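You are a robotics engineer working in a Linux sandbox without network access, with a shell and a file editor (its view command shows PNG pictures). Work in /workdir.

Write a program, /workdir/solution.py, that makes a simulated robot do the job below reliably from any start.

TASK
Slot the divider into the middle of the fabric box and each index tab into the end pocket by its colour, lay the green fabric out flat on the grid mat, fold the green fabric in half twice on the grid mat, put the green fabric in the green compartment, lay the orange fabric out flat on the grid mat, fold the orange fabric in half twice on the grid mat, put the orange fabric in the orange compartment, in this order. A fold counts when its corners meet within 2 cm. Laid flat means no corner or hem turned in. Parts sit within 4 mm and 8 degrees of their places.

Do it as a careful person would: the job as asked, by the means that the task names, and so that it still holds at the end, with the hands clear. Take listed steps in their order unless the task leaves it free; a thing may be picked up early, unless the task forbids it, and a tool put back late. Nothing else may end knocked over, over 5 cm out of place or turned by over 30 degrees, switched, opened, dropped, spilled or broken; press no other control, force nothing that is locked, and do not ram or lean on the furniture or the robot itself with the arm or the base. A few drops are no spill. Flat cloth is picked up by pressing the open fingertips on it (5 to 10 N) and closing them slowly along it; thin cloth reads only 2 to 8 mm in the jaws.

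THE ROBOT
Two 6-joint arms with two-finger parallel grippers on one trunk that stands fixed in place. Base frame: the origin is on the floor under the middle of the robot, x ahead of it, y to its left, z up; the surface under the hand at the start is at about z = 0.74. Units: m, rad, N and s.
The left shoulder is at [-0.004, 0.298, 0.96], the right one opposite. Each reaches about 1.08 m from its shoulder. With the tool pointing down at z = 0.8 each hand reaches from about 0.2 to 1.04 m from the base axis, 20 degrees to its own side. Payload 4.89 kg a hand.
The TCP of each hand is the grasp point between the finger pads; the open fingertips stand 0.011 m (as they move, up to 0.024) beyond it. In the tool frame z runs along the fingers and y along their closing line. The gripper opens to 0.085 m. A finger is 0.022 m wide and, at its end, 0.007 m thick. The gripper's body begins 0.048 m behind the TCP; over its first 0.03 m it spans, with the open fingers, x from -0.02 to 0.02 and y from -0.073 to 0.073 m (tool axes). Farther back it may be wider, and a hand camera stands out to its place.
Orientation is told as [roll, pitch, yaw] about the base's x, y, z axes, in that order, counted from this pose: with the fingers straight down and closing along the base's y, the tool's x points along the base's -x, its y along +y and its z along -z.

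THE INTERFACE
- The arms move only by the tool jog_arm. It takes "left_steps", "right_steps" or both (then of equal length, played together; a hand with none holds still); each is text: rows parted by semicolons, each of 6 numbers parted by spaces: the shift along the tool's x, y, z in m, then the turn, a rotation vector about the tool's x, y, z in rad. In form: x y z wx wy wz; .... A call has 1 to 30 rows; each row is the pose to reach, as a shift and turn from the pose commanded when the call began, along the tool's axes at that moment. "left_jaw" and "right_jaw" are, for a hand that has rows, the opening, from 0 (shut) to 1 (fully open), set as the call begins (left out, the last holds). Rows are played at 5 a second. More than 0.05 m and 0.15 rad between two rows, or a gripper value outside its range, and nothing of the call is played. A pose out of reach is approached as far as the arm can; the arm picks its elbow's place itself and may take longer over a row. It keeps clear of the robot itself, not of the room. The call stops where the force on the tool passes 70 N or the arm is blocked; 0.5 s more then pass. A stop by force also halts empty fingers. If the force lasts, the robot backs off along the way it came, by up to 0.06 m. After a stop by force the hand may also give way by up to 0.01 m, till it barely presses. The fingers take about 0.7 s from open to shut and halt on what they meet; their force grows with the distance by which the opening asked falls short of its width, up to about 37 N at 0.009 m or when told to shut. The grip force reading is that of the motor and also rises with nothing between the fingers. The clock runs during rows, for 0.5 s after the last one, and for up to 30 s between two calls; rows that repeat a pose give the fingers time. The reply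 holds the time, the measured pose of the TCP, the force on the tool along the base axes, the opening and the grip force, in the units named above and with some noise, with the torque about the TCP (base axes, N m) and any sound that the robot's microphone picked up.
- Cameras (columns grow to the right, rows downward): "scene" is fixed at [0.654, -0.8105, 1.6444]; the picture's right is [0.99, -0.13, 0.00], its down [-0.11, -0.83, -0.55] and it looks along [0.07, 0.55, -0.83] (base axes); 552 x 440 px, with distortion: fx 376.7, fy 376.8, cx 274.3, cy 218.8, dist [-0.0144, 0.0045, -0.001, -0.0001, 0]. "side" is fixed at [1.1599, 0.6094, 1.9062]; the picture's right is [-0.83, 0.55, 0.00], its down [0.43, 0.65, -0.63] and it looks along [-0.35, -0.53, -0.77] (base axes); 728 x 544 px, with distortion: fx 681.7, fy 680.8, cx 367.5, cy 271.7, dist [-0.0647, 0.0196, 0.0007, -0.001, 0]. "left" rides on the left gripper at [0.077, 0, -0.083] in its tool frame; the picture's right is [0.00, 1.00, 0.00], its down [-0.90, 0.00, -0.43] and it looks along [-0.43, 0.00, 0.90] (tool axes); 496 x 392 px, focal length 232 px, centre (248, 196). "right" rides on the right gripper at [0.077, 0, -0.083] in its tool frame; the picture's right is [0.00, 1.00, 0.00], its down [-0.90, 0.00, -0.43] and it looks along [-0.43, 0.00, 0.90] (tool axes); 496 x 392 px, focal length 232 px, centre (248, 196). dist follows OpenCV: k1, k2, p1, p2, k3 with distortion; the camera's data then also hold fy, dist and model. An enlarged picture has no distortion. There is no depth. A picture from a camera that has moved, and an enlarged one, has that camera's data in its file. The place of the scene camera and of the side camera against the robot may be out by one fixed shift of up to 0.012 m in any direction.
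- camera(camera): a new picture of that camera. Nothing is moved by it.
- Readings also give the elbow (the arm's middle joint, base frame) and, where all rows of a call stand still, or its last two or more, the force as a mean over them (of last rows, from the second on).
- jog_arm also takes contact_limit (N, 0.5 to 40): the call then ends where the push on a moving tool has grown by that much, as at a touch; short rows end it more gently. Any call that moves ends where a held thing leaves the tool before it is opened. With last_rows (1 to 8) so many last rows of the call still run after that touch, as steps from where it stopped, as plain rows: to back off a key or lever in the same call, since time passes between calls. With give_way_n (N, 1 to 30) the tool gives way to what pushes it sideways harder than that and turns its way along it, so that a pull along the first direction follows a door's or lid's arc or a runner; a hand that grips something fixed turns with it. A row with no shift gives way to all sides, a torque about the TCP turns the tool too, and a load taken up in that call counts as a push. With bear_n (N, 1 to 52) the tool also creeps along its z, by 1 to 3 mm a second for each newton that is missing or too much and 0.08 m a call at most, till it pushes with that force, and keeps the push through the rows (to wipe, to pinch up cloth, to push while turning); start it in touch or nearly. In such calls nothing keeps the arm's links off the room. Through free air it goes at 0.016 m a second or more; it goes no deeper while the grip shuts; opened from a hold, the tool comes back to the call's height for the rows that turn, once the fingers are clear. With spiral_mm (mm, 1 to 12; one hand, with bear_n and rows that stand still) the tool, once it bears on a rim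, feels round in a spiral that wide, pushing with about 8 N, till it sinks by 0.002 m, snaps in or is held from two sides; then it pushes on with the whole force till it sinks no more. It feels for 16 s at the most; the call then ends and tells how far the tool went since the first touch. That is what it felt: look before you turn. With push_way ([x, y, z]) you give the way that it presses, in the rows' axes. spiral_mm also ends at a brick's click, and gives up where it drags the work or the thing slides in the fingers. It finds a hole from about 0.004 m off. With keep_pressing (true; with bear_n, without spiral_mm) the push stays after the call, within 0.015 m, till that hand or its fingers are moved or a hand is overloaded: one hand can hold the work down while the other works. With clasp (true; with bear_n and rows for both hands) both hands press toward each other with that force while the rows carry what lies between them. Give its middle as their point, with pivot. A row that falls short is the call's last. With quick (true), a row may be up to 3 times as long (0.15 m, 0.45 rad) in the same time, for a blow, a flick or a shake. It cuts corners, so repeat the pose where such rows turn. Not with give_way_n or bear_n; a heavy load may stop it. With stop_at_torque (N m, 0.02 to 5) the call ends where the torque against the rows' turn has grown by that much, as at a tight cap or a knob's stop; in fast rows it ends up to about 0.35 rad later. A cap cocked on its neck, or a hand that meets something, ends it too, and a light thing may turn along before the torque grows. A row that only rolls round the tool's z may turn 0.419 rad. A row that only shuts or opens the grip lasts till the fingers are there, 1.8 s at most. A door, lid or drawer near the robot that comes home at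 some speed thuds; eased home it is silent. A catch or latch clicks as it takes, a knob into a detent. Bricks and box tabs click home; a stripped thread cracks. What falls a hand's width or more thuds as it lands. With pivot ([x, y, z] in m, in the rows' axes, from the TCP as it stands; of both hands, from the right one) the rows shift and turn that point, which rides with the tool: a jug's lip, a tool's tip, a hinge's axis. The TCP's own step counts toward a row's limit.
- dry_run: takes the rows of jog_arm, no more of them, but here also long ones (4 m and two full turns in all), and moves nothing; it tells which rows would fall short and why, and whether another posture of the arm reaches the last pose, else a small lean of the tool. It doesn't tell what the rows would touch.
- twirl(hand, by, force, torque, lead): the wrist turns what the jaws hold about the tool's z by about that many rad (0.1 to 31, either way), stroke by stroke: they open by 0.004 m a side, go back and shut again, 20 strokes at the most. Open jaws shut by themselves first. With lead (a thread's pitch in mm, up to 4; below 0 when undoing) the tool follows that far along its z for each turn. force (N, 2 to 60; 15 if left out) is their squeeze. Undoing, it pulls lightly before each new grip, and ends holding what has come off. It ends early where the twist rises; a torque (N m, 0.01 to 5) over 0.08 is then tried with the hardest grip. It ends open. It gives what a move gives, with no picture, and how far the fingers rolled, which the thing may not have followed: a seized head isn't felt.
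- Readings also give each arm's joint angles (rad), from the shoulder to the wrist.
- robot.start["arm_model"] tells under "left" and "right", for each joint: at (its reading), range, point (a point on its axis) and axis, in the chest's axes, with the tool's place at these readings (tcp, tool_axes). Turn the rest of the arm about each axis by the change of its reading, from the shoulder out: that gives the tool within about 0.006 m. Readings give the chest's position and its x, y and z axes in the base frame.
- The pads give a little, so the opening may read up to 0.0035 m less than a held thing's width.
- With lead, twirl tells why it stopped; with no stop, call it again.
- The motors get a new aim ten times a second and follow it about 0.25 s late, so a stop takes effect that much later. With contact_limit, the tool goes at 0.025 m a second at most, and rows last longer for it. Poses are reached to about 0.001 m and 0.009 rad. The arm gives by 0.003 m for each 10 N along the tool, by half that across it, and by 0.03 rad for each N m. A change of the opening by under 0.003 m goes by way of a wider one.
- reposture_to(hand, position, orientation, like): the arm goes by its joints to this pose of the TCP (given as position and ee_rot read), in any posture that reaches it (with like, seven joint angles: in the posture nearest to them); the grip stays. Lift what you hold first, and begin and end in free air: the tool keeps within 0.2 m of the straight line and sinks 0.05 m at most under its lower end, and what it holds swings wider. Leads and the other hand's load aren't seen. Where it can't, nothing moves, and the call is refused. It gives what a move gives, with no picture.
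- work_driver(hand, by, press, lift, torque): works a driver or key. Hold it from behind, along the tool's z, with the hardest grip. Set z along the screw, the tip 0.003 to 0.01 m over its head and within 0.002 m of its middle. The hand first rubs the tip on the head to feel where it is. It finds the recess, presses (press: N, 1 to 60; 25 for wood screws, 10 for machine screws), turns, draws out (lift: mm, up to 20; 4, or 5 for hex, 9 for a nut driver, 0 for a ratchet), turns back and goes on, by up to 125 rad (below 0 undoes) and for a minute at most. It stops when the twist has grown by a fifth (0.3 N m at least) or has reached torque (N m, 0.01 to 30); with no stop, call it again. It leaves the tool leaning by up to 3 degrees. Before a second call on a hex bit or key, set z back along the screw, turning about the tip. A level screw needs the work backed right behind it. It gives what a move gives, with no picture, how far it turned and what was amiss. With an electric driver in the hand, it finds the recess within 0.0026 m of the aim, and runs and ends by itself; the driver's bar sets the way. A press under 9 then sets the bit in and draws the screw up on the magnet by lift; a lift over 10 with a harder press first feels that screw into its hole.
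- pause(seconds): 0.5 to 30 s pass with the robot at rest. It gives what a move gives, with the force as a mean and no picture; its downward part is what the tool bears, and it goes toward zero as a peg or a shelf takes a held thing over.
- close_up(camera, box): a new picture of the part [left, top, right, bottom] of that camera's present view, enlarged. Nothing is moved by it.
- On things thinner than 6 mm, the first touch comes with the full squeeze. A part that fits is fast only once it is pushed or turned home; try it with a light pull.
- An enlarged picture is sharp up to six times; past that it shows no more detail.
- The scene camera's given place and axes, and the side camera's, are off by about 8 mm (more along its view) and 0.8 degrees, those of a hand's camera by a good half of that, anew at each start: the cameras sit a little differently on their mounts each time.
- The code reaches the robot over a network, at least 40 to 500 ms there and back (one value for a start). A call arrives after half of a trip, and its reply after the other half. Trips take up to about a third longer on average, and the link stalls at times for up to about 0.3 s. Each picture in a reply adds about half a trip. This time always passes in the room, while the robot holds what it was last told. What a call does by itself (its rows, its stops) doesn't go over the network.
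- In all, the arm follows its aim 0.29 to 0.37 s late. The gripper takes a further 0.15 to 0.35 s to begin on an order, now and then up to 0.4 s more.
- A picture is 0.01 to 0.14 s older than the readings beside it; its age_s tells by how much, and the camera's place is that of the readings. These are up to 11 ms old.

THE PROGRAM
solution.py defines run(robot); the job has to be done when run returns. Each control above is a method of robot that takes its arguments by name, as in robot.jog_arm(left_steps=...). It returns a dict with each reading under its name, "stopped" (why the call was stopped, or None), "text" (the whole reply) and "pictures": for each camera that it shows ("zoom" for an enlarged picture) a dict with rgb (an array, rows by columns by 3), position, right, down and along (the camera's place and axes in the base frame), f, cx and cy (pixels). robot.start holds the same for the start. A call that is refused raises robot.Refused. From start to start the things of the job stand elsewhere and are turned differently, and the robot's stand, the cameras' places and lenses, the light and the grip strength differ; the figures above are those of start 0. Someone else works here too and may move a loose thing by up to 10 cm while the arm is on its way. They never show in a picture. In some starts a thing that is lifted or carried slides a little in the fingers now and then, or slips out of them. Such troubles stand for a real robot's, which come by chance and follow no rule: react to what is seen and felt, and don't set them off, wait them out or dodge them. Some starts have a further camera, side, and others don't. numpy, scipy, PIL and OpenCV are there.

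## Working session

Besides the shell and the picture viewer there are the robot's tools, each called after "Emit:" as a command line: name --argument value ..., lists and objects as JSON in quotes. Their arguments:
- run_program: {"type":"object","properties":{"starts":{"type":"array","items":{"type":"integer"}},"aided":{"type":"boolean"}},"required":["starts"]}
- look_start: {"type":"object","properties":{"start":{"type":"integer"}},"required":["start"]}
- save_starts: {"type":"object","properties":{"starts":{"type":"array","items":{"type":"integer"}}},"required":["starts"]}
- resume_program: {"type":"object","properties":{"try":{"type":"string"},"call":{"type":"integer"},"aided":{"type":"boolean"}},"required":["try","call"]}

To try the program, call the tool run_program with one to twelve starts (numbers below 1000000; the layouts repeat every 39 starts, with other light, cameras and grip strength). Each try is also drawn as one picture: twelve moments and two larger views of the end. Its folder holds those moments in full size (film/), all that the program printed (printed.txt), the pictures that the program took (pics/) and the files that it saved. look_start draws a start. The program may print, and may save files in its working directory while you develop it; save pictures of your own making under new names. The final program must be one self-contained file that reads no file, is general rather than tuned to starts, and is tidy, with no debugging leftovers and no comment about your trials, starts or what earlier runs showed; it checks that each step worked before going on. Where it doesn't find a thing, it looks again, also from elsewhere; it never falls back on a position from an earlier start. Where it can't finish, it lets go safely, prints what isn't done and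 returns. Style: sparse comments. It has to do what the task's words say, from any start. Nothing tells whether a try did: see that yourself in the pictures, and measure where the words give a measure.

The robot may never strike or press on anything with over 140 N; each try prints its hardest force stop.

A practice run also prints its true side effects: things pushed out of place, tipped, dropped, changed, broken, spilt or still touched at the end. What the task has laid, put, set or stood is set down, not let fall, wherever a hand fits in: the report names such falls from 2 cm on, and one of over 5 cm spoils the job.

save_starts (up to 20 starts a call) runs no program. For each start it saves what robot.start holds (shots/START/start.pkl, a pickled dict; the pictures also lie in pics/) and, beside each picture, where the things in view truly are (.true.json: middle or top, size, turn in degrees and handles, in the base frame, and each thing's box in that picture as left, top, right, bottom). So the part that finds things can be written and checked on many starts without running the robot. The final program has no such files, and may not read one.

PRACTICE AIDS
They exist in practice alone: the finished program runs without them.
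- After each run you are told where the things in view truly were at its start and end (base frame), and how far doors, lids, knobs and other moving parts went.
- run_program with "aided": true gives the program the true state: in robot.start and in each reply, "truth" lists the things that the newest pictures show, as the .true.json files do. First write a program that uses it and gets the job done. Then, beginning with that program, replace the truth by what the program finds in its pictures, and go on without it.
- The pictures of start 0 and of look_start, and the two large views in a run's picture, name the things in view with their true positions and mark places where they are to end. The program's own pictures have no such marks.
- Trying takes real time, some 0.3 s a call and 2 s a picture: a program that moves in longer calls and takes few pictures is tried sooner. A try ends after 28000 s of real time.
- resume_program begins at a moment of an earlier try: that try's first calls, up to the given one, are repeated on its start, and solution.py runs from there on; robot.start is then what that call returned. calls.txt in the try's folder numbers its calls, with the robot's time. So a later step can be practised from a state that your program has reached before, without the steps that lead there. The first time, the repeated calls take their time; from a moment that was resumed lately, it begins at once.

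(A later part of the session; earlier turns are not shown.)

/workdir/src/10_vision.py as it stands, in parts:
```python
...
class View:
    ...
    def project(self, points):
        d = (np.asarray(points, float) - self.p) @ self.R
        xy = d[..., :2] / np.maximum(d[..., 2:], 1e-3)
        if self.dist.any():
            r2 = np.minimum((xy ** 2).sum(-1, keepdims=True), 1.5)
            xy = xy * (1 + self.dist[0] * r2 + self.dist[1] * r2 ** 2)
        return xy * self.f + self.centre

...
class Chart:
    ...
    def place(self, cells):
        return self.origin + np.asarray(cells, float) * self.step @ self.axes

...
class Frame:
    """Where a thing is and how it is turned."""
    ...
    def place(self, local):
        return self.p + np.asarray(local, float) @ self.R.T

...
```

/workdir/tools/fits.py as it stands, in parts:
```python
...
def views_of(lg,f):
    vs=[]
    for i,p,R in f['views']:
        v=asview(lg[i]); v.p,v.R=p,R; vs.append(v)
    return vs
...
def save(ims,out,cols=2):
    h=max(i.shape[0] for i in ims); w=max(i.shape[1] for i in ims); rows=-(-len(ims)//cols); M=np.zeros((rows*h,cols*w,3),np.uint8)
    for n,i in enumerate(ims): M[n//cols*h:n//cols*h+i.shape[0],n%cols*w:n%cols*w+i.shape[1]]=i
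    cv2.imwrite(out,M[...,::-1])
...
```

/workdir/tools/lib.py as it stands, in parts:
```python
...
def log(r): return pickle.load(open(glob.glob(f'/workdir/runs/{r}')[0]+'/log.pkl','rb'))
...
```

Emit:
run_program --starts '[4,5,6,7,9,10,13,31,25,17,23,28]' --aided true

```text
start 4: the program ran to its end; ended at 297 s after 142 calls; force stops 0; side effects: none; picture: runs/022_start4/film.png
truly, at the start (base frame, m): divider middle [0.938, -0.302, 0.779], turned -98.0 degrees; green index tab middle [0.887, -0.345, 0.774], turned -98.0 degrees; orange index tab middle [0.901, -0.246, 0.774], turned -98.0 degrees; green fabric middle [0.621, -0.487, 0.755]; grid mat top [0.725, -0.226, 0.74], turned -99.0 degrees; green compartment top [0.719, 0.069, 0.746], turned -99.0 degrees; orange fabric middle [0.807, -0.548, 0.756]; orange compartment top [0.891, 0.042, 0.746], turned -99.0 degrees; fabric box middle [0.805, 0.055, 0.765], turned -99.0 degrees; doll bodice middle [0.655, 0.319, 0.758], turned -119.0 degrees; hat bobble middle [0.576, 0.332, 0.749], turned -99.0 degrees; doll hat middle [0.743, 0.3, 0.748], turned -99.0 degrees
truly, at the end (base frame, m): divider middle [0.803, 0.054, 0.779], turned -99.0 degrees; green index tab middle [0.629, 0.083, 0.79], turned -99.0 degrees; orange index tab middle [0.978, 0.027, 0.79], turned -99.0 degrees; green fabric middle [0.621, -0.487, 0.755]; grid mat top [0.725, -0.226, 0.74], turned -99.0 degrees; green compartment top [0.717, 0.068, 0.746], turned -99.0 degrees; orange fabric middle [0.807, -0.548, 0.756]; orange compartment top [0.889, 0.041, 0.746], turned -99.0 degrees; hat bobble middle [0.576, 0.332, 0.749], turned -99.0 degrees; doll bodice middle [0.655, 0.319, 0.758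], turned -119.0 degrees; fabric box middle [0.803, 0.055, 0.765], turned -99.0 degrees; doll hat middle [0.743, 0.3, 0.748], turned -99.0 degrees; doll shoe middle [0.596, 0.419, 0.747], turned -129.0 degrees; striped doll stocking middle [0.677, 0.397, 0.758], turned -99.0 degrees

start 5: the program ran to its end; ended at 241 s after 141 calls; force stops 0; side effects: none; picture: runs/022_start5/film.png
truly, at the start (base frame, m): divider middle [0.961, -0.268, 0.779], turned -131.0 degrees; green index tab middle [0.895, -0.277, 0.774], turned -131.0 degrees; orange index tab middle [0.961, -0.201, 0.774], turned -131.0 degrees; green fabric middle [0.621, -0.487, 0.755]; grid mat top [0.725, -0.226, 0.74], turned -99.0 degrees; green compartment top [0.719, 0.069, 0.746], turned -99.0 degrees; orange fabric middle [0.807, -0.548, 0.756]; orange compartment top [0.891, 0.042, 0.746], turned -99.0 degrees; fabric box middle [0.805, 0.055, 0.765], turned -99.0 degrees
truly, at the end (base frame, m): divider middle [0.802, 0.055, 0.779], turned 81.0 degrees; green index tab middle [0.628, 0.086, 0.79], turned -100.0 degrees; orange index tab middle [0.978, 0.028, 0.79], turned -100.0 degrees; green fabric middle [0.621, -0.487, 0.755]; grid mat top [0.725, -0.226, 0.74], turned -99.0 degrees; green compartment top [0.717, 0.07, 0.746], turned -99.0 degrees; orange fabric middle [0.807, -0.548, 0.756]; orange compartment top [0.889, 0.042, 0.746], turned -99.0 degrees; hat bobble middle [0.576, 0.332, 0.749], turned -99.0 degrees; doll bodice middle [0.655, 0.319, 0.758], turned -119.0 degrees; fabric box middle [0.803, 0.056, 0.765], turned -99.0 degrees; doll hat middle [0.743, 0.3, 0.748], turned -99.0 degrees; doll shoe middle [0.596, 0.419,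 0.747], turned -129.0 degrees; striped doll stocking middle [0.677, 0.397, 0.758], turned -99.0 degrees

start 6: the program ran to its end; ended at 206 s after 115 calls; force stops 0; side effects: none; picture: runs/022_start6/film.png
truly, at the start (base frame, m): divider middle [0.964, -0.304, 0.779], turned -101.0 degrees; green index tab middle [0.912, -0.344, 0.774], turned -101.0 degrees; orange index tab middle [0.93, -0.246, 0.774], turned -101.0 degrees; green fabric middle [0.621, -0.487, 0.755]; grid mat top [0.725, -0.226, 0.74], turned -99.0 degrees; green compartment top [0.719, 0.069, 0.746], turned -99.0 degrees; orange fabric middle [0.807, -0.548, 0.756]; orange compartment top [0.891, 0.042, 0.746], turned -99.0 degrees; fabric box middle [0.805, 0.055, 0.765], turned -99.0 degrees
truly, at the end (base frame, m): divider middle [0.803, 0.056, 0.779], turned -99.0 degrees; green index tab middle [0.629, 0.084, 0.79], turned -99.0 degrees; orange index tab middle [0.978, 0.028, 0.79], turned -99.0 degrees; green fabric middle [0.621, -0.487, 0.755]; grid mat top [0.725, -0.226, 0.74], turned -99.0 degrees; green compartment top [0.718, 0.069, 0.746], turned -99.0 degrees; orange fabric middle [0.807, -0.548, 0.756]; orange compartment top [0.89, 0.042, 0.746], turned -99.0 degrees; hat bobble middle [0.576, 0.332, 0.749], turned -99.0 degrees; doll bodice middle [0.655, 0.319, 0.758], turned -119.0 degrees; fabric box middle [0.804, 0.056, 0.765], turned -99.0 degrees; doll hat middle [0.743, 0.3, 0.748], turned -99.0 degrees; doll shoe middle [0.596, 0.419, 0.747], turned -129.0 degrees; striped doll stocking middle [0.677, 0.397, 0.758], turned -99.0 degrees

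start 7: the program ran to its end; ended at 252 s after 142 calls; force stops 0; side effects: none; picture: runs/022_start7/film.png
truly, at the start (base frame, m): divider middle [0.964, -0.301, 0.779], turned -93.0 degrees; green index tab middle [0.918, -0.349, 0.774], turned -93.0 degrees; orange index tab middle [0.922, -0.249, 0.774], turned -93.0 degrees; green fabric middle [0.621, -0.487, 0.755]; grid mat top [0.725, -0.226, 0.74], turned -99.0 degrees; green compartment top [0.719, 0.069, 0.746], turned -99.0 degrees; orange fabric middle [0.807, -0.548, 0.756]; orange compartment top [0.891, 0.042, 0.746], turned -99.0 degrees; fabric box middle [0.805, 0.055, 0.765], turned -99.0 degrees; doll bodice middle [0.655, 0.319, 0.758], turned -119.0 degrees; hat bobble middle [0.576, 0.332, 0.749], turned -99.0 degrees
truly, at the end (base frame, m): divider middle [0.804, 0.055, 0.779], turned -99.0 degrees; green index tab middle [0.63, 0.083, 0.79], turned -99.0 degrees; orange index tab middle [0.979, 0.027, 0.79], turned -100.0 degrees; green fabric middle [0.621, -0.487, 0.755]; grid mat top [0.725, -0.226, 0.74], turned -99.0 degrees; green compartment top [0.719, 0.069, 0.746], turned -99.0 degrees; orange fabric middle [0.807, -0.548, 0.756]; orange compartment top [0.891, 0.042, 0.746], turned -99.0 degrees; hat bobble middle [0.576, 0.332, 0.749], turned -99.0 degrees; doll bodice middle [0.655, 0.319, 0.758], turned -119.0 degrees; fabric box middle [0.805, 0.055, 0.765], turned -99.0 degrees; doll hat middle [0.743, 0.3, 0.748], turned -99.0 degrees; doll shoe middle [0.596, 0.419, 0.747], turned -129.0 degrees; striped doll stocking middle [0.677, 0.397, 0.758], turned -99.0 degrees

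start 9: the program ran to its end; ended at 249 s after 140 calls; force stops 0; side effects: none; picture: runs/022_start9/film.png
truly, at the start (base frame, m): divider middle [0.961, -0.227, 0.779], turned -111.0 degrees; green index tab middle [0.902, -0.258, 0.774], turned -111.0 degrees; orange index tab middle [0.938, -0.165, 0.774], turned -111.0 degrees; green fabric middle [0.621, -0.487, 0.755]; grid mat top [0.725, -0.226, 0.74], turned -99.0 degrees; green compartment top [0.719, 0.069, 0.746], turned -99.0 degrees; orange fabric middle [0.807, -0.548, 0.756]; orange compartment top [0.891, 0.042, 0.746], turned -99.0 degrees; fabric box middle [0.805, 0.055, 0.765], turned -99.0 degrees; doll bodice middle [0.655, 0.319, 0.758], turned -119.0 degrees; doll hat middle [0.743, 0.3, 0.748], turned -99.0 degrees; hat bobble middle [0.576, 0.332, 0.749], turned -99.0 degrees; striped doll stocking middle [0.677, 0.397, 0.758], turned -99.0 degrees; doll flounce middle [0.761, 0.383, 0.747], turned -99.0 degrees; doll shoe middle [0.596, 0.419, 0.747], turned -129.0 degrees
truly, at the end (base frame, m): divider middle [0.805, 0.055, 0.779], turned -99.0 degrees; green index tab middle [0.702, 0.107, 0.771], turned 160.0 degrees; orange index tab middle [0.938, -0.165, 0.774], turned -111.0 degrees; green fabric middle [0.621, -0.487, 0.755]; grid mat top [0.725, -0.226, 0.74], turned -99.0 degrees; green compartment top [0.719, 0.069, 0.746], turned -99.0 degrees; orange fabric middle [0.807, -0.548, 0.756]; orange compartment top [0.891, 0.042, 0.746], turned -99.0 degrees; fabric box middle [0.805, 0.055, 0.765], turned -99.0 degrees; doll hat middle [0.743, 0.3, 0.748], turned -99.0 degrees; doll bodice middle [0.655, 0.319, 0.758], turned -119.0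 degrees; hat bobble middle [0.576, 0.332, 0.749], turned -99.0 degrees; doll flounce middle [0.761, 0.383, 0.747], turned -99.0 degrees; striped doll stocking middle [0.677, 0.397, 0.758], turned -99.0 degrees; doll shoe middle [0.596, 0.419, 0.747], turned -129.0 degrees; doll arm middle [0.858, 0.45, 0.78], turned -99.0 degrees

start 10: the program ran to its end; ended at 198 s after 121 calls; force stops 0; side effects: none; picture: runs/022_start10/film.png
truly, at the start (base frame, m): divider middle [0.974, -0.216, 0.779], turned -102.0 degrees; green index tab middle [0.921, -0.256, 0.774], turned -102.0 degrees; orange index tab middle [0.941, -0.158, 0.774], turned -102.0 degrees; green fabric middle [0.62, -0.487, 0.755]; grid mat top [0.725, -0.226, 0.74], turned -99.0 degrees; green compartment top [0.719, 0.069, 0.746], turned -99.0 degrees; orange fabric middle [0.807, -0.548, 0.756]; orange compartment top [0.891, 0.042, 0.746], turned -99.0 degrees; doll head middle [0.611, 0.523, 0.756], turned -69.0 degrees; doll shoe middle [0.596, 0.419, 0.747], turned -129.0 degrees; hat bobble middle [0.576, 0.332, 0.749], turned -99.0 degrees; doll shoe middle [0.629, 0.628, 0.747], turned -74.0 degrees; striped doll stocking middle [0.677, 0.397, 0.758], turned -99.0 degrees; doll bodice middle [0.655, 0.319, 0.758], turned -119.0 degrees; doll plinth middle [0.735, 0.504, 0.783], turned -99.0 degrees; striped doll stocking middle [0.713, 0.624, 0.758], turned -99.0 degrees
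truly, at the end (base frame, m): divider middle [0.804, 0.056, 0.779], turned -99.0 degrees; green index tab middle [0.63, 0.084, 0.79], turned -99.0 degrees; orange index tab middle [0.979, 0.027, 0.79], turned -99.0 degrees; green fabric middle [0.62, -0.487, 0.755]; grid mat top [0.725, -0.226, 0.74], turned -99.0 degrees; green compartment top [0.718, 0.069, 0.746], turned -99.0 degrees; orange fabric middle [0.807, -0.548, 0.756]; orange compartment top [0.89, 0.042, 0.746], turned -99.0 degrees; hat bobble middle [0.576, 0.332, 0.749], turned -99.0 degrees; doll bodice middle [0.655, 0.319, 0.758], turned -119.0 degrees; fabric box middle [0.804, 0.055, 0.765], turned -99.0 degrees; doll hat middle [0.743, 0.3, 0.748], turned -99.0 degrees; doll shoe middle [0.596, 0.419, 0.747], turned -129.0 degrees; striped doll stocking middle [0.677, 0.397, 0.758], turned -99.0 degrees

start 13: the program ran to its end; ended at 239 s after 134 calls; force stops 0; side effects: none; picture: runs/022_start13/film.png
truly, at the start (base frame, m): divider middle [0.995, -0.193, 0.779], turned -85.0 degrees; green index tab middle [0.956, -0.247, 0.774], turned -85.0 degrees; orange index tab middle [0.947, -0.147, 0.774], turned -85.0 degrees; green fabric middle [0.621, -0.487, 0.755]; grid mat top [0.725, -0.226, 0.74], turned -99.0 degrees; green compartment top [0.719, 0.069, 0.746], turned -99.0 degrees; orange fabric middle [0.807, -0.548, 0.756]; orange compartment top [0.891, 0.042, 0.746], turned -99.0 degrees; fabric box middle [0.805, 0.055, 0.765], turned -99.0 degrees; doll bodice middle [0.655, 0.319, 0.758], turned -119.0 degrees; doll hat middle [0.743, 0.3, 0.748], turned -99.0 degrees; hat bobble middle [0.576, 0.332, 0.749], turned -99.0 degrees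; striped doll stocking middle [0.677, 0.397, 0.758], turned -99.0 degrees; doll flounce middle [0.761, 0.383, 0.747], turned -99.0 degrees; doll shoe middle [0.596, 0.419, 0.747], turned -129.0 degrees
truly, at the end (base frame, m): divider middle [0.801, 0.055, 0.779], turned -99.0 degrees; green index tab middle [0.627, 0.084, 0.79], turned -99.0 degrees; orange index tab middle [0.976, 0.029, 0.79], turned -99.0 degrees; green fabric middle [0.621, -0.487, 0.755]; grid mat top [0.725, -0.226, 0.74], turned -99.0 degrees; green compartment top [0.715, 0.069, 0.746], turned -99.0 degrees; orange fabric middle [0.807, -0.548, 0.756]; orange compartment top [0.887, 0.042, 0.746], turned -99.0 degrees; hat bobble middle [0.576, 0.332, 0.749], turned -99.0 degrees; doll bodice middle [0.655, 0.319, 0.758], turned -119.0 degrees; fabric box middle [0.801, 0.056, 0.765], turned -99.0 degrees; doll hat middle [0.743, 0.3, 0.748], turned -99.0 degrees; doll shoe middle [0.596, 0.419, 0.747], turned -129.0 degrees; striped doll stocking middle [0.677, 0.397, 0.758], turned -99.0 degrees

start 31: the program ran to its end; ended at 126 s after 61 calls; force stops 0; side effects: none; picture: runs/022_start31/film.png
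truly, at the start (base frame, m): divider middle [1.007, -0.193, 0.779], turned -138.0 degrees; green index tab middle [0.94, -0.195, 0.774], turned -138.0 degrees; orange index tab middle [1.014, -0.127, 0.774], turned -138.0 degrees; green fabric middle [0.621, -0.487, 0.755]; grid mat top [0.725, -0.226, 0.74], turned -99.0 degrees; green compartment top [0.719, 0.069, 0.746], turned -99.0 degrees; orange fabric middle [0.807, -0.548, 0.756]; orange compartment top [0.891, 0.042, 0.746], turned -99.0 degrees; fabric box middle [0.805, 0.055, 0.765], turned -99.0 degrees; doll bodice middle [0.655, 0.319, 0.758], turned -119.0 degrees; hat bobble middle [0.576, 0.332, 0.749], turned -99.0 degrees
truly, at the end (base frame, m): divider middle [0.997, -0.174, 0.783], turned -139.0 degrees; green index tab middle [0.94, -0.195, 0.774], turned -138.0 degrees; orange index tab middle [1.013, -0.126, 0.774], turned -138.0 degrees; green fabric middle [0.621, -0.487, 0.755]; grid mat top [0.725, -0.226, 0.74], turned -99.0 degrees; green compartment top [0.719, 0.069, 0.746], turned -99.0 degrees; orange fabric middle [0.807, -0.548, 0.756]; orange compartment top [0.891, 0.042, 0.746], turned -99.0 degrees; hat bobble middle [0.576, 0.332, 0.749], turned -99.0 degrees; doll bodice middle [0.655, 0.319, 0.758], turned -119.0 degrees; doll hat middle [0.743, 0.3, 0.748], turned -99.0 degrees; fabric box middle [0.805, 0.055, 0.765], turned -99.0 degrees; doll shoe middle [0.596, 0.419, 0.747], turned -129.0 degrees; striped doll stocking middle [0.677, 0.397, 0.758], turned -99.0 degrees

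start 25: the program ran to its end; ended at 193 s after 111 calls; force stops 0; side effects: none; picture: runs/022_start25/film.png
truly, at the start (base frame, m): divider middle [1.001, -0.23, 0.779], turned -72.0 degrees; green index tab middle [0.974, -0.291, 0.774], turned -72.0 degrees; orange index tab middle [0.943, -0.196, 0.774], turned -72.0 degrees; green fabric middle [0.62, -0.487, 0.755]; grid mat top [0.725, -0.226, 0.74], turned -99.0 degrees; green compartment top [0.719, 0.069, 0.746], turned -99.0 degrees; orange fabric middle [0.807, -0.548, 0.756]; orange compartment top [0.891, 0.042, 0.746], turned -99.0 degrees; fabric box middle [0.805, 0.055, 0.765], turned -99.0 degrees; doll bodice middle [0.655, 0.319, 0.758], turned -119.0 degrees; hat bobble middle [0.576, 0.332, 0.749], turned -99.0 degrees; yellow doll t-shirt middle [0.694, -0.856, 0.761]
truly, at the end (base frame, m): divider middle [0.804, 0.055, 0.779], turned 81.0 degrees; green index tab middle [0.63, 0.084, 0.79], turned -100.0 degrees; orange index tab middle [0.98, 0.028, 0.79], turned -99.0 degrees; green fabric middle [0.62, -0.487, 0.755]; grid mat top [0.725, -0.226, 0.74], turned -99.0 degrees; green compartment top [0.719, 0.069, 0.746], turned -99.0 degrees; orange fabric middle [0.807, -0.548, 0.756]; orange compartment top [0.891, 0.042, 0.746], turned -99.0 degrees; hat bobble middle [0.576, 0.332, 0.749], turned -99.0 degrees; doll bodice middle [0.655, 0.319, 0.758], turned -119.0 degrees; fabric box middle [0.805, 0.055, 0.765], turned -99.0 degrees; doll hat middle [0.743, 0.3, 0.748], turned -99.0 degrees; doll shoe middle [0.596, 0.419, 0.747], turned -129.0 degrees; striped doll stocking middle [0.677, 0.397, 0.758], turned -99.0 degrees

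start 17: the program ran to its end; ended at 203 s after 113 calls; force stops 0; side effects: none; picture: runs/022_start17/film.png
truly, at the start (base frame, m): divider middle [0.994, -0.22, 0.779], turned -86.0 degrees; green index tab middle [0.953, -0.273, 0.774], turned -86.0 degrees; orange index tab middle [0.947, -0.173, 0.774], turned -86.0 degrees; green fabric middle [0.621, -0.487, 0.755]; grid mat top [0.725, -0.226, 0.74], turned -99.0 degrees; green compartment top [0.719, 0.069, 0.746], turned -99.0 degrees; orange fabric middle [0.807, -0.548, 0.756]; orange compartment top [0.891, 0.042, 0.746], turned -99.0 degrees; fabric box middle [0.805, 0.055, 0.765], turned -99.0 degrees; doll bodice middle [0.655, 0.319, 0.758], turned -119.0 degrees; hat bobble middle [0.576, 0.332, 0.749], turned -99.0 degrees; doll hat middle [0.743, 0.3, 0.748], turned -99.0 degrees; striped doll stocking middle [0.677, 0.397, 0.758], turned -99.0 degrees; doll shoe middle [0.596, 0.419, 0.747], turned -129.0 degrees
truly, at the end (base frame, m): divider middle [0.804, 0.056, 0.779], turned -99.0 degrees; green index tab middle [0.63, 0.083, 0.79], turned -99.0 degrees; orange index tab middle [0.979, 0.028, 0.79], turned -99.0 degrees; green fabric middle [0.621, -0.487, 0.755]; grid mat top [0.725, -0.226, 0.74], turned -99.0 degrees; green compartment top [0.719, 0.069, 0.746], turned -99.0 degrees; orange fabric middle [0.807, -0.548, 0.756]; orange compartment top [0.89, 0.042, 0.746], turned -99.0 degrees; hat bobble middle [0.576, 0.332, 0.749], turned -99.0 degrees; doll bodice middle [0.655, 0.319, 0.758], turned -119.0 degrees; doll hat middle [0.743, 0.3, 0.748], turned -99.0 degrees; fabric box middle [0.805, 0.055, 0.765], turned -99.0 degrees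; doll shoe middle [0.596, 0.419, 0.747], turned -129.0 degrees; striped doll stocking middle [0.677, 0.397, 0.758], turned -99.0 degrees

start 23: the program ran to its end; ended at 198 s after 106 calls; force stops 0; side effects: none; picture: runs/022_start23/film.png
truly, at the start (base frame, m): divider middle [1.003, -0.222, 0.779], turned -98.0 degrees; green index tab middle [0.952, -0.265, 0.774], turned -98.0 degrees; orange index tab middle [0.966, -0.166, 0.774], turned -98.0 degrees; green fabric middle [0.621, -0.487, 0.755]; grid mat top [0.725, -0.226, 0.74], turned -99.0 degrees; green compartment top [0.719, 0.069, 0.746], turned -99.0 degrees; orange fabric middle [0.807, -0.548, 0.756]; orange compartment top [0.891, 0.042, 0.746], turned -99.0 degrees; fabric box middle [0.805, 0.055, 0.765], turned -99.0 degrees
truly, at the end (base frame, m): divider middle [0.805, 0.055, 0.779], turned -99.0 degrees; green index tab middle [0.63, 0.083, 0.79], turned -99.0 degrees; orange index tab middle [0.98, 0.029, 0.79], turned -100.0 degrees; green fabric middle [0.621, -0.487, 0.755]; grid mat top [0.725, -0.226, 0.74], turned -99.0 degrees; green compartment top [0.719, 0.069, 0.746], turned -99.0 degrees; orange fabric middle [0.807, -0.548, 0.756]; orange compartment top [0.891, 0.042, 0.746], turned -99.0 degrees; hat bobble middle [0.576, 0.332, 0.749], turned -99.0 degrees; doll bodice middle [0.655, 0.319, 0.758], turned -119.0 degrees; doll hat middle [0.743, 0.3, 0.748], turned -99.0 degrees; fabric box middle [0.805, 0.055, 0.765], turned -99.0 degrees; doll shoe middle [0.596, 0.419, 0.747], turned -129.0 degrees; striped doll stocking middle [0.677, 0.397, 0.758], turned -99.0 degrees

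start 28: the program ran to its end; ended at 195 s after 106 calls; force stops 0; side effects: none; picture: runs/022_start28/film.png
truly, at the start (base frame, m): divider middle [0.981, -0.265, 0.779], turned -83.0 degrees; green index tab middle [0.944, -0.32, 0.774], turned -83.0 degrees; orange index tab middle [0.931, -0.221, 0.774], turned -83.0 degrees; green fabric middle [0.621, -0.487, 0.755]; grid mat top [0.725, -0.226, 0.74], turned -99.0 degrees; green compartment top [0.719, 0.069, 0.746], turned -99.0 degrees; orange fabric middle [0.807, -0.548, 0.756]; orange compartment top [0.891, 0.042, 0.746], turned -99.0 degrees; fabric box middle [0.805, 0.055, 0.765], turned -99.0 degrees; yellow doll t-shirt middle [0.694, -0.855, 0.761]
truly, at the end (base frame, m): divider middle [0.805, 0.055, 0.779], turned -99.0 degrees; green index tab middle [0.631, 0.083, 0.79], turned -99.0 degrees; orange index tab middle [0.98, 0.028, 0.79], turned -100.0 degrees; green fabric middle [0.621, -0.487, 0.755]; grid mat top [0.725, -0.226, 0.74], turned -99.0 degrees; green compartment top [0.719, 0.069, 0.746], turned -99.0 degrees; orange fabric middle [0.807, -0.548, 0.756]; orange compartment top [0.891, 0.042, 0.746], turned -99.0 degrees; hat bobble middle [0.576, 0.332, 0.749], turned -99.0 degrees; doll bodice middle [0.655, 0.319, 0.758], turned -119.0 degrees; fabric box middle [0.805, 0.055, 0.765], turned -99.0 degrees; doll hat middle [0.743, 0.3, 0.748], turned -99.0 degrees; doll shoe middle [0.596, 0.419, 0.747], turned -129.0 degrees; striped doll stocking middle [0.677, 0.397, 0.758], turned -99.0 degrees
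```

```bash
cd /workdir; grep -c "lower" runs/022_start*/notes.txt | tr '\n' ' '; echo; grep -h "lower.*stopped" runs/022_start*/notes.txt | cut -c1-90; for s in 31 9 4; do echo "#### $s"; grep -v "register\|table\|\] mat \|lower" runs/022_start$s/notes.txt | sed 's/np.float64//g' | cut -c1-150 | head -42; done; grep "TROUB\|draw" runs/022_start{5,6,7,10,13,25,17,23,28}/notes.txt
```

```text
runs/022_start10/notes.txt:7 runs/022_start13/notes.txt:10 runs/022_start17/notes.txt:7 runs/022_start23/notes.txt:6 runs/022_start25/notes.txt:7 runs/022_start28/notes.txt:6 runs/022_start31/notes.txt:0 runs/022_start4/notes.txt:8 runs/022_start5/notes.txt:8 runs/022_start6/notes.txt:6 runs/022_start7/notes.txt:6 runs/022_start9/notes.txt:2 
[64 111 #17] lower [ 0.   0.3 40.8] [ 0.8 -0.2  0. ] stopped in row 7 (right hand): the fo
[55 110 #15] lower [-0.3 -0.7 39.9] [-0.1 -0.1  0.2] stopped in row 7 (right hand): the fo
[62 118 #17] lower [-0.6 -0.2 40.4] [-0.1 -1.2 -0.5] stopped in row 7 (right hand): the fo
[69 127 #19] lower [ 0.6 -0.1 39.1] [ 1.1  0.5 -0.1] stopped in row 7 (right hand): the fo
[99 177 #26] lower [ 0.   0.  23.6] [-0.4  0.8  0. ] stopped in row 7 (right hand): the fo
[78 146 #20] lower [ 1.2  0.1 18.1] [ 0.2 -0.2 -0.7] stopped in row 9 (right hand): the fo
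[76 139 #20] lower [ 1.1  0.4 19. ] [-1.1 -0.1  1.6] stopped in row 10 (right hand): the f
[100 219 #23] lower [-0.1  0.6 24.1] [-0.3  0.9 -0.6] stopped in row 6 (right hand): the f
[107 229 #25] lower [ 0.3  0.4 20.9] [1.4 0.6 0.1] stopped in row 8 (right hand): the forc
[99 180 #23] lower [ 0.4  0.6 20.6] [0.3 0.  1. ] stopped in row 9 (right hand): the force
[129 223 #30] lower [-0.6 -0.6 25.2] [ 0.3 -0.9  1.2] stopped in row 7 (right hand): the f
#### 31
[14 22 #5] === slot brown
[18 30 #7] box [0.8044 0.0573 0.738 ] -8.6 0.79
[22 40 #9] inspect brown [(0.96), (0.17), (0.12), (0.07)] (array([ 1.0078, -0.1922,  0.777 ]), (42.6), array([-0., -0.,  1.]))
[22 40 #9] inspect green [(0.98), (0.14), (0.3), (0.17)] (array([ 0.9406, -0.1937,  0.7722]), (43.2), array([-0.,  0.,  1.]))
[22 40 #9] inspect orange [(0.88), (0.3), 0.0, (0.23)] (array([ 1.0147, -0.1256,  0.7719]), (42.9), array([-0.,  0.,  1.]))
[24 48 #10] last look brown [ 0.2  0.3 -0. ] 0.74
[30 57 #10] gripped 0.0057 [ 0.1 -0.7  0.3] 20.0
[32 59 #10] TROUBLE the divider is not in the fingers
[38 69 #12] box [0.8043 0.0572 0.7376] -8.7 0.85
[42 76 #14] inspect brown [(0.1), (0.21), (0.2), (0.1)] (array([ 0.9944, -0.1455,  0.7743]), (29.9), array([-0., -0.,  1.]))
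[46 88 #16] inspect brown [(0.17), (0.15), (0.13), (0.16)] (array([ 0.7783, -0.5838,  0.7747]), (33.7), array([-0.01, -0.1 ,  0.99]))
[50 99 #18] inspect brown [(0.2), (0.19), (0.09), (0.17)] (array([ 0.9952, -0.1407,  0.7721]), (47.1), array([-0.,  0.,  1.]))
[62 126 #24] Traceback (most recent call last):
  File "solution.py", line 2004, in run
    f.slot(name)
    ~~~~~~^^^^^^
  File "solution.py", line 1500, in slot
    self.locate(name, views)
    ~~~~~~~~~~~^^^^^^^^^^^^^
  File "solution.py", line 1255, in locate
    raise Trouble('the %s was not found' % NAMES[name])
<run_path>.Trouble: the divider was not found

#### 9
[14 23 #5] === slot brown
[18 30 #7] box [0.8033 0.0558 0.739 ] -8.4 0.69
[22 40 #9] inspect brown [(0.96), (0.4), (0.14), (0.16)] (array([ 0.9625, -0.2272,  0.7766]), (69.4), array([-0., -0.,  1.]))
[22 40 #9] inspect green [(0.98), (0.34), (0.16), (0.2)] (array([ 0.9034, -0.2588,  0.7731]), (69.1), array([-0., -0.,  1.]))
[22 40 #9] inspect orange [(0.92), (0.35), (0.21), (0.26)] (array([ 0.9387, -0.1647,  0.7724]), (69.2), array([-0., -0.,  1.]))
[24 48 #10] last look brown [ 0.   0.8 -0. ] 0.64
[30 57 #10] gripped 0.0059 [-1.3  0.3  0.3] 10.0
[36 64 #12] gauge [-0.8 -2.   2.4] [-1.   0.2  0. ] [-1.2 -0.5 71.3] 0.75
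[45 78 #14] gauge [-0.7 -0.5  0.5] [-0.5 -0.1  0.2] [ 0.7 -0.7  6.1] 0.91
[45 78 #14] === slot green
[47 83 #15] last look green [-0.7 -0.9 -0.2] 0.98
[53 92 #15] gripped 0.0499 [-0.8 -0.2 -0.4] 0.0
[58 101 #15] DROPPED green
[59 102 #15] TROUBLE the green index tab is not in the fingers
[65 112 #17] box [0.8029 0.0558 0.7386] -8.6 0.74
[69 120 #19] inspect green [(0.1), (0.29), (0.53), (0.2), 0.0] (array([0.7024, 0.1089, 0.7663]), (70.6), array([-0.,  0.,  1.]))
[73 126 #21] inspect green [(0.1), (0.26), (0.58), (0.7), 0.0] (array([0.7036, 0.1093, 0.766 ]), (71.0), array([ 0., -0.,  1.]))
[75 131 #22] last look green [-0.  0.  0.] 0.00
[75 131 #22] TROUBLE the green index tab is no longer where it was
[79 137 #24] box [0.8033 0.056  0.7382] -8.6 0.74
[83 144 #26] inspect green [0.0, (0.16), (0.23), 0.0, 0.0] (array([0.6749, 0.0841, 0.797 ]), (16.5), array([-0., -0.,  1.]))
[87 150 #28] inspect green [(0.32), (0.27), (0.64), 0.0, 0.0] (array([0.7017, 0.1087, 0.7675]), (67.6), array([-0.,  0.,  1.]))
[89 156 #29] last look green [ 0. -0.  0.] 0.00
[89 156 #29] TROUBLE the green index tab is no longer where it was
[93 163 #31] box [0.8029 0.056  0.7379] -8.6 0.75
[97 169 #33] inspect green [0.0, (0.16), (0.23), (0.59), 0.0] (array([0.7028, 0.1078, 0.7663]), (70.7), array([-0., -0.,  1.]))
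[99 174 #34] last look green [0. 0. 0.] 0.00
[99 174 #34] TROUBLE the green index tab is no longer where it was
[103 182 #36] box [0.8032 0.0555 0.7384] -8.6 0.71
[107 189 #38] inspect green [0.0, 0.0, (0.23), (0.2), 0.0] (array([0.6743, 0.0824, 0.7982]), (14.7), array([-0.,  0.,  1.]))
[111 195 #40] inspect green [(0.26), (0.31), (0.64), (0.14), 0.0] (array([0.7016, 0.1093, 0.7673]), (66.3), array([-0.,  0.,  1.]))
[113 199 #41] last look green [ 0. -0.  0.] 0.00
[113 199 #41] TROUBLE the green index tab is no longer where it was
[117 205 #43] box [0.803  0.0558 0.7383] -8.6 0.74
[121 212 #45] inspect green [0.0, (0.16), (0.24), (0.21), 0.0] (array([0.6751, 0.0835, 0.798 ]), (15.5), array([0., 0., 1.]))
[125 218 #47] inspect green [(0.26), (0.31), (0.13), (0.62), 0.0] (array([0.7009, 0.1093, 0.7678]), (65.2), array([-0.,  0.,  1.]))
[127 225 #48] last look green [ 0. -0.  0.] 0.00
[127 225 #48] TROUBLE the green index tab is no longer where it was
[131 232 #50] box [0.8031 0.056  0.738 ] -8.6 0.76
[135 238 #52] inspect green [0.0, (0.26), (0.16), (0.21), 0.0] (array([0.6738, 0.0825, 0.7981]), (14.6), array([-0., -0.,  1.]))
[139 244 #54] inspect green [(0.3), (0.28), (0.07), (0.74), 0.0] (array([0.7035, 0.1089, 0.7665]), (70.8), array([-0., -0.,  1.]))
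[141 249 #55] last look green [0. 0. 0.] 0.00
#### 4
[14 27 #5] === slot brown
[18 37 #7] box [0.8047 0.0563 0.7385] -8.8 0.74
[22 49 #9] inspect brown [(0.99), (0.27), (0.16), (0.15)] (array([ 0.9388, -0.302 ,  0.7771]), (82.1), array([-0., -0.,  1.]))
[22 49 #9] inspect green [(0.73), (0.27), (0.09), (0.09)] (array([ 0.8882, -0.3454,  0.7736]), (81.5), array([ 0., -0.,  1.]))
[22 49 #9] inspect orange [(0.84), (0.32), (0.31), (0.29)] (array([ 0.9016, -0.246 ,  0.7731]), (81.2), array([-0., -0.,  1.]))
[24 59 #10] last look brown [-0.1  0.4 -0. ] 0.63
[30 70 #10] gripped 0.0061 [-1.1 -0.1  0.7] 0.0
[35 81 #10] DROPPED brown
[36 83 #10] TROUBLE the divider is not in the fingers
[42 94 #12] box [0.8043 0.056  0.7387] -8.8 0.80
[46 103 #14] inspect brown [(0.84), (0.53), (0.09), (0.42)] (array([ 0.862 , -0.1737,  0.7421]), (-103.6), array([-0.,  1.,  0.]))
[48 111 #15] last look brown [-0.8 -0.2  0. ] 0.99
[55 125 #15] gripped 0.044 [-1.4 -0.3  3.6] 0.0
[62 136 #16] meeting [-0.5 -4.7 -1.8] 0.68
[65 144 #16] handed None 0.0065 [ 2.1  2.5 -0.2]
[73 162 #18] gauge [ 4.1 -5.6 -2.7] [-2.4  0.2 -0.7] [ 3.   1.2 69.5] 0.73
[82 180 #20] gauge [-4.   1.5  1.5] [-2.2  1.  -1.8] [-0.3 -2.8  7. ] 0.87
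[82 180 #20] === slot green
[84 187 #21] last look green [ 0.1 -0.2 -0.2] 0.93
[90 198 #21] gripped 0.05 [ 0.   0.2 -0.3] 0.0
[96 210 #23] gauge [-0.7 -0.1 -1.4] [-1.   0.1  0.5] [-177.8    2.1   62.2] 0.81
[103 220 #25] gauge [ 0.3  1.1 -2.7] [ 1.5 -0.5 -0.3] [-176.2    1.2   53.4] 0.86
[110 230 #27] gauge [ 0.1 -0.2  0.6] [-0.2 -0.3 -0.1] [-176.3    0.8   57.3] 0.86
[119 246 #29] gauge [-0.2  0.1 -2. ] [-0.6  0.1  0.8] [-177.4    0.2   20.6] 0.77
[119 246 #29] === slot orange
[121 252 #30] last look orange [ 0.3  0.4 -0.2] 0.97
[127 264 #30] gripped 0.0502 [ 0.2  1.2 -0.5] 40.0
[133 274 #32] gauge [ 0.5  1.  -0.5] [-0.7 -0.3  0.4] [178.1  -1.4  68.4] 0.76
[142 291 #34] gauge [-0.2 -0.6 -0.4] [0.2 0.5 1.3] [177.4   0.1  22. ] 0.70
[143 297 #34] DONE
runs/022_start5/notes.txt:[36 66 #10] TROUBLE the divider is not in the fingers
runs/022_start6/notes.txt:[59 107 #15] TROUBLE the green index tab is not in the fingers
runs/022_start7/notes.txt:[82 148 #20] TROUBLE the orange index tab is not in the fingers
runs/022_start7/notes.txt:[105 187 #25] TROUBLE the orange index tab is not in the fingers
runs/022_start10/notes.txt:[36 66 #10] TROUBLE the divider is not in the fingers
runs/022_start13/notes.txt:[22 44 #9] draw green 0.013000000000000001 -0.24
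runs/022_start25/notes.txt:[22 43 #9] draw green 0.013000000000000001 0.24
runs/022_start17/notes.txt:[22 42 #9] draw green 0.013000000000000001 -0.18
runs/022_start23/notes.txt:[22 44 #9] draw green 0.013000000000000001 -0.06
runs/022_start28/notes.txt:[22 44 #9] draw green 0.013000000000000001 -0.18
```

```bash
cd /workdir && grep -n -i "jog_arm\|stopped" runs/022_start31/calls.txt | sed -n 17,24p | cut -c1-260; grep "OFF" runs/022_start{31,7}/notes.txt | cut -c1-300; cd tools; python3 - <<'EOF'
from fits import *
lg=log('022_start31'); ims=[lg[i]['pic']['rgb'] for i in (10,11,12,13)]
lg=log('022_start9'); ims+=[lg[i]['pic']['rgb'] for i in (17,18)]
save(ims,'../view/a.png',3)
EOF
```

```text
27:27 53.5 s jog_arm
28:28 54.6 s jog_arm
29:29 56.8 s jog_arm
30:30 58.0 s jog_arm
31:31 59.2 s jog_arm
32:32 61.4 s jog_arm
33:33 63.0 s jog_arm
34:34 65.7 s jog_arm
```

View /workdir/view/a.png

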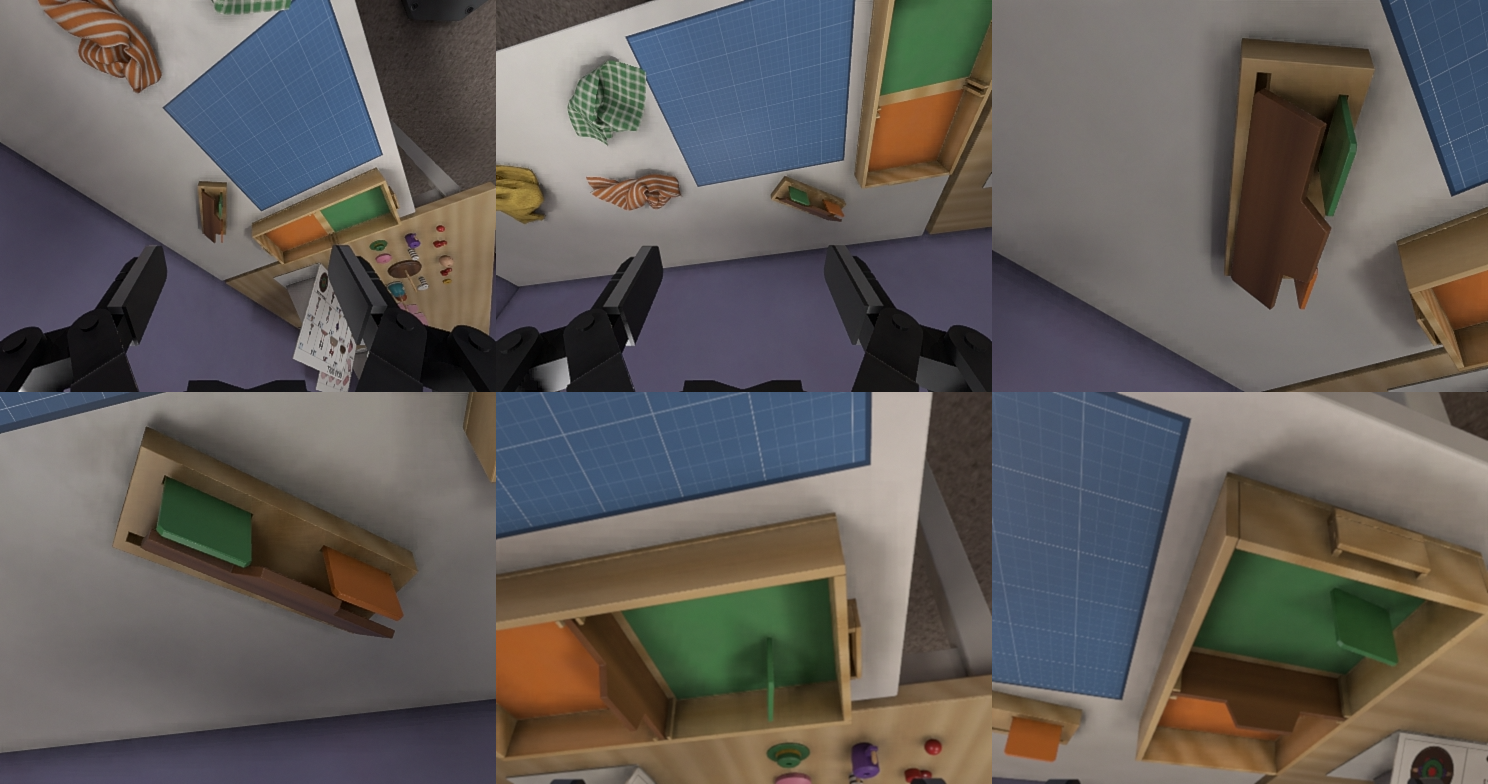

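```bash
cd /workdir/tools; python3 - <<'EOF'
from fits import *
ims=[]
for r,i in (('022_start4',22),('022_start4',24),('022_start4',26),('022_start4',28)):
    lg=log(r); f=lg[i]['fits'][1]
    for v in views_of(lg,f):
        c=v.project(Frame(*f['got']).place([0,0,0.0])); im=cv2.getRectSubPix(v.rgb,(170,150),(float(c[0]),float(c[1]))); im=cv2.resize(im,None,fx=2.4,fy=2.4,interpolation=cv2.INTER_CUBIC)
        ims.append(np.clip(im*(220/np.percentile(im,97)),0,255).astype(np.uint8))
save(ims[::2]+ims[1::2],'../view/a.png',4)
EOF
grep -n "gauge\|lower" ../runs/022_start13/notes.txt | cut -c1-120
```

```text
18:[51 102 #15] gauge [-0.7 -1.1  0.2] [-0.6  0.1 -0.6] [ 2.1  3.4 69.8] 0.84
19:[55 110 #15] lower [-0.3 -0.7 39.9] [-0.1 -0.1  0.2] stopped in row 7 (right hand): the force on the tool changed
22:[58 111 #17] gauge [ 0.2 -0.2 -0.5] [-0.4  0.1 -0. ] [ 0.7 -0.7 57.2] 0.74
23:[62 118 #17] lower [-0.6 -0.2 40.4] [-0.1 -1.2 -0.5] stopped in row 7 (right hand): the force on the tool changed
26:[65 120 #19] gauge [-0.5 -0.  -0.1] [ 0.1 -0.  -0.2] [-1.1 -0.8 58.1] 0.71
27:[69 127 #19] lower [ 0.6 -0.1 39.1] [ 1.1  0.5 -0.1] stopped in row 7 (right hand): the force on the tool changed
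30:[72 128 #21] gauge [ 1.  -0.1 -0.3] [-0.1 -0.   0. ] [-0.2  0.4 58.5] 0.76
31:[76 137 #21] lower [ 0.6  0.4 29.2] [ 1.8  0.2 -1. ] None
32:[77 140 #21] lower [-1.  -0.7 -0.3] [1.5 1.  0.9] None
35:[81 144 #23] gauge [-0.9  1.3  0.2] [-0.7  0.3  0. ] [ 0.4 -0.6  5.6] 0.88
41:[95 170 #26] gauge [-0.4 -0.5  3.4] [1.3 1.1 0. ] [-177.8    0.2   68.5] 0.86
42:[99 177 #26] lower [ 0.   0.  23.6] [-0.4  0.8  0. ] stopped in row 7 (right hand): the force on the tool changed
45:[102 178 #28] gauge [0.5 0.6 0.2] [0.8 0.8 0.9] [-178.5   -0.3   56.5] 0.80
46:[106 186 #28] lower [ 1.2 -0.5 13.4] [-0.9  0.4 -0.2] None
47:[107 188 #28] lower [0.6 0.8 2.2] [ 2.  -0.2  3.9] None
50:[111 192 #30] gauge [ 0.8 -0.6 -0.8] [-0.1  0.5  0.6] [-177.3    0.7   21.7] 0.96
56:[125 218 #33] gauge [0.6 0.2 0.2] [-1.6 -1.3  0.8] [180.1  -0.9  71.2] 0.71
57:[129 226 #33] lower [-0.2  0.1 13.9] [ 1.8 -0.7  1. ] None
58:[130 228 #33] lower [-0.5 -0.  -0.6] [ 1.3 -0.1  1.3] None
61:[134 232 #35] gauge [-0.6  0.5 -0.6] [ 1.3 -0.1  1. ] [179.4   0.5  21.4] 0.78
```

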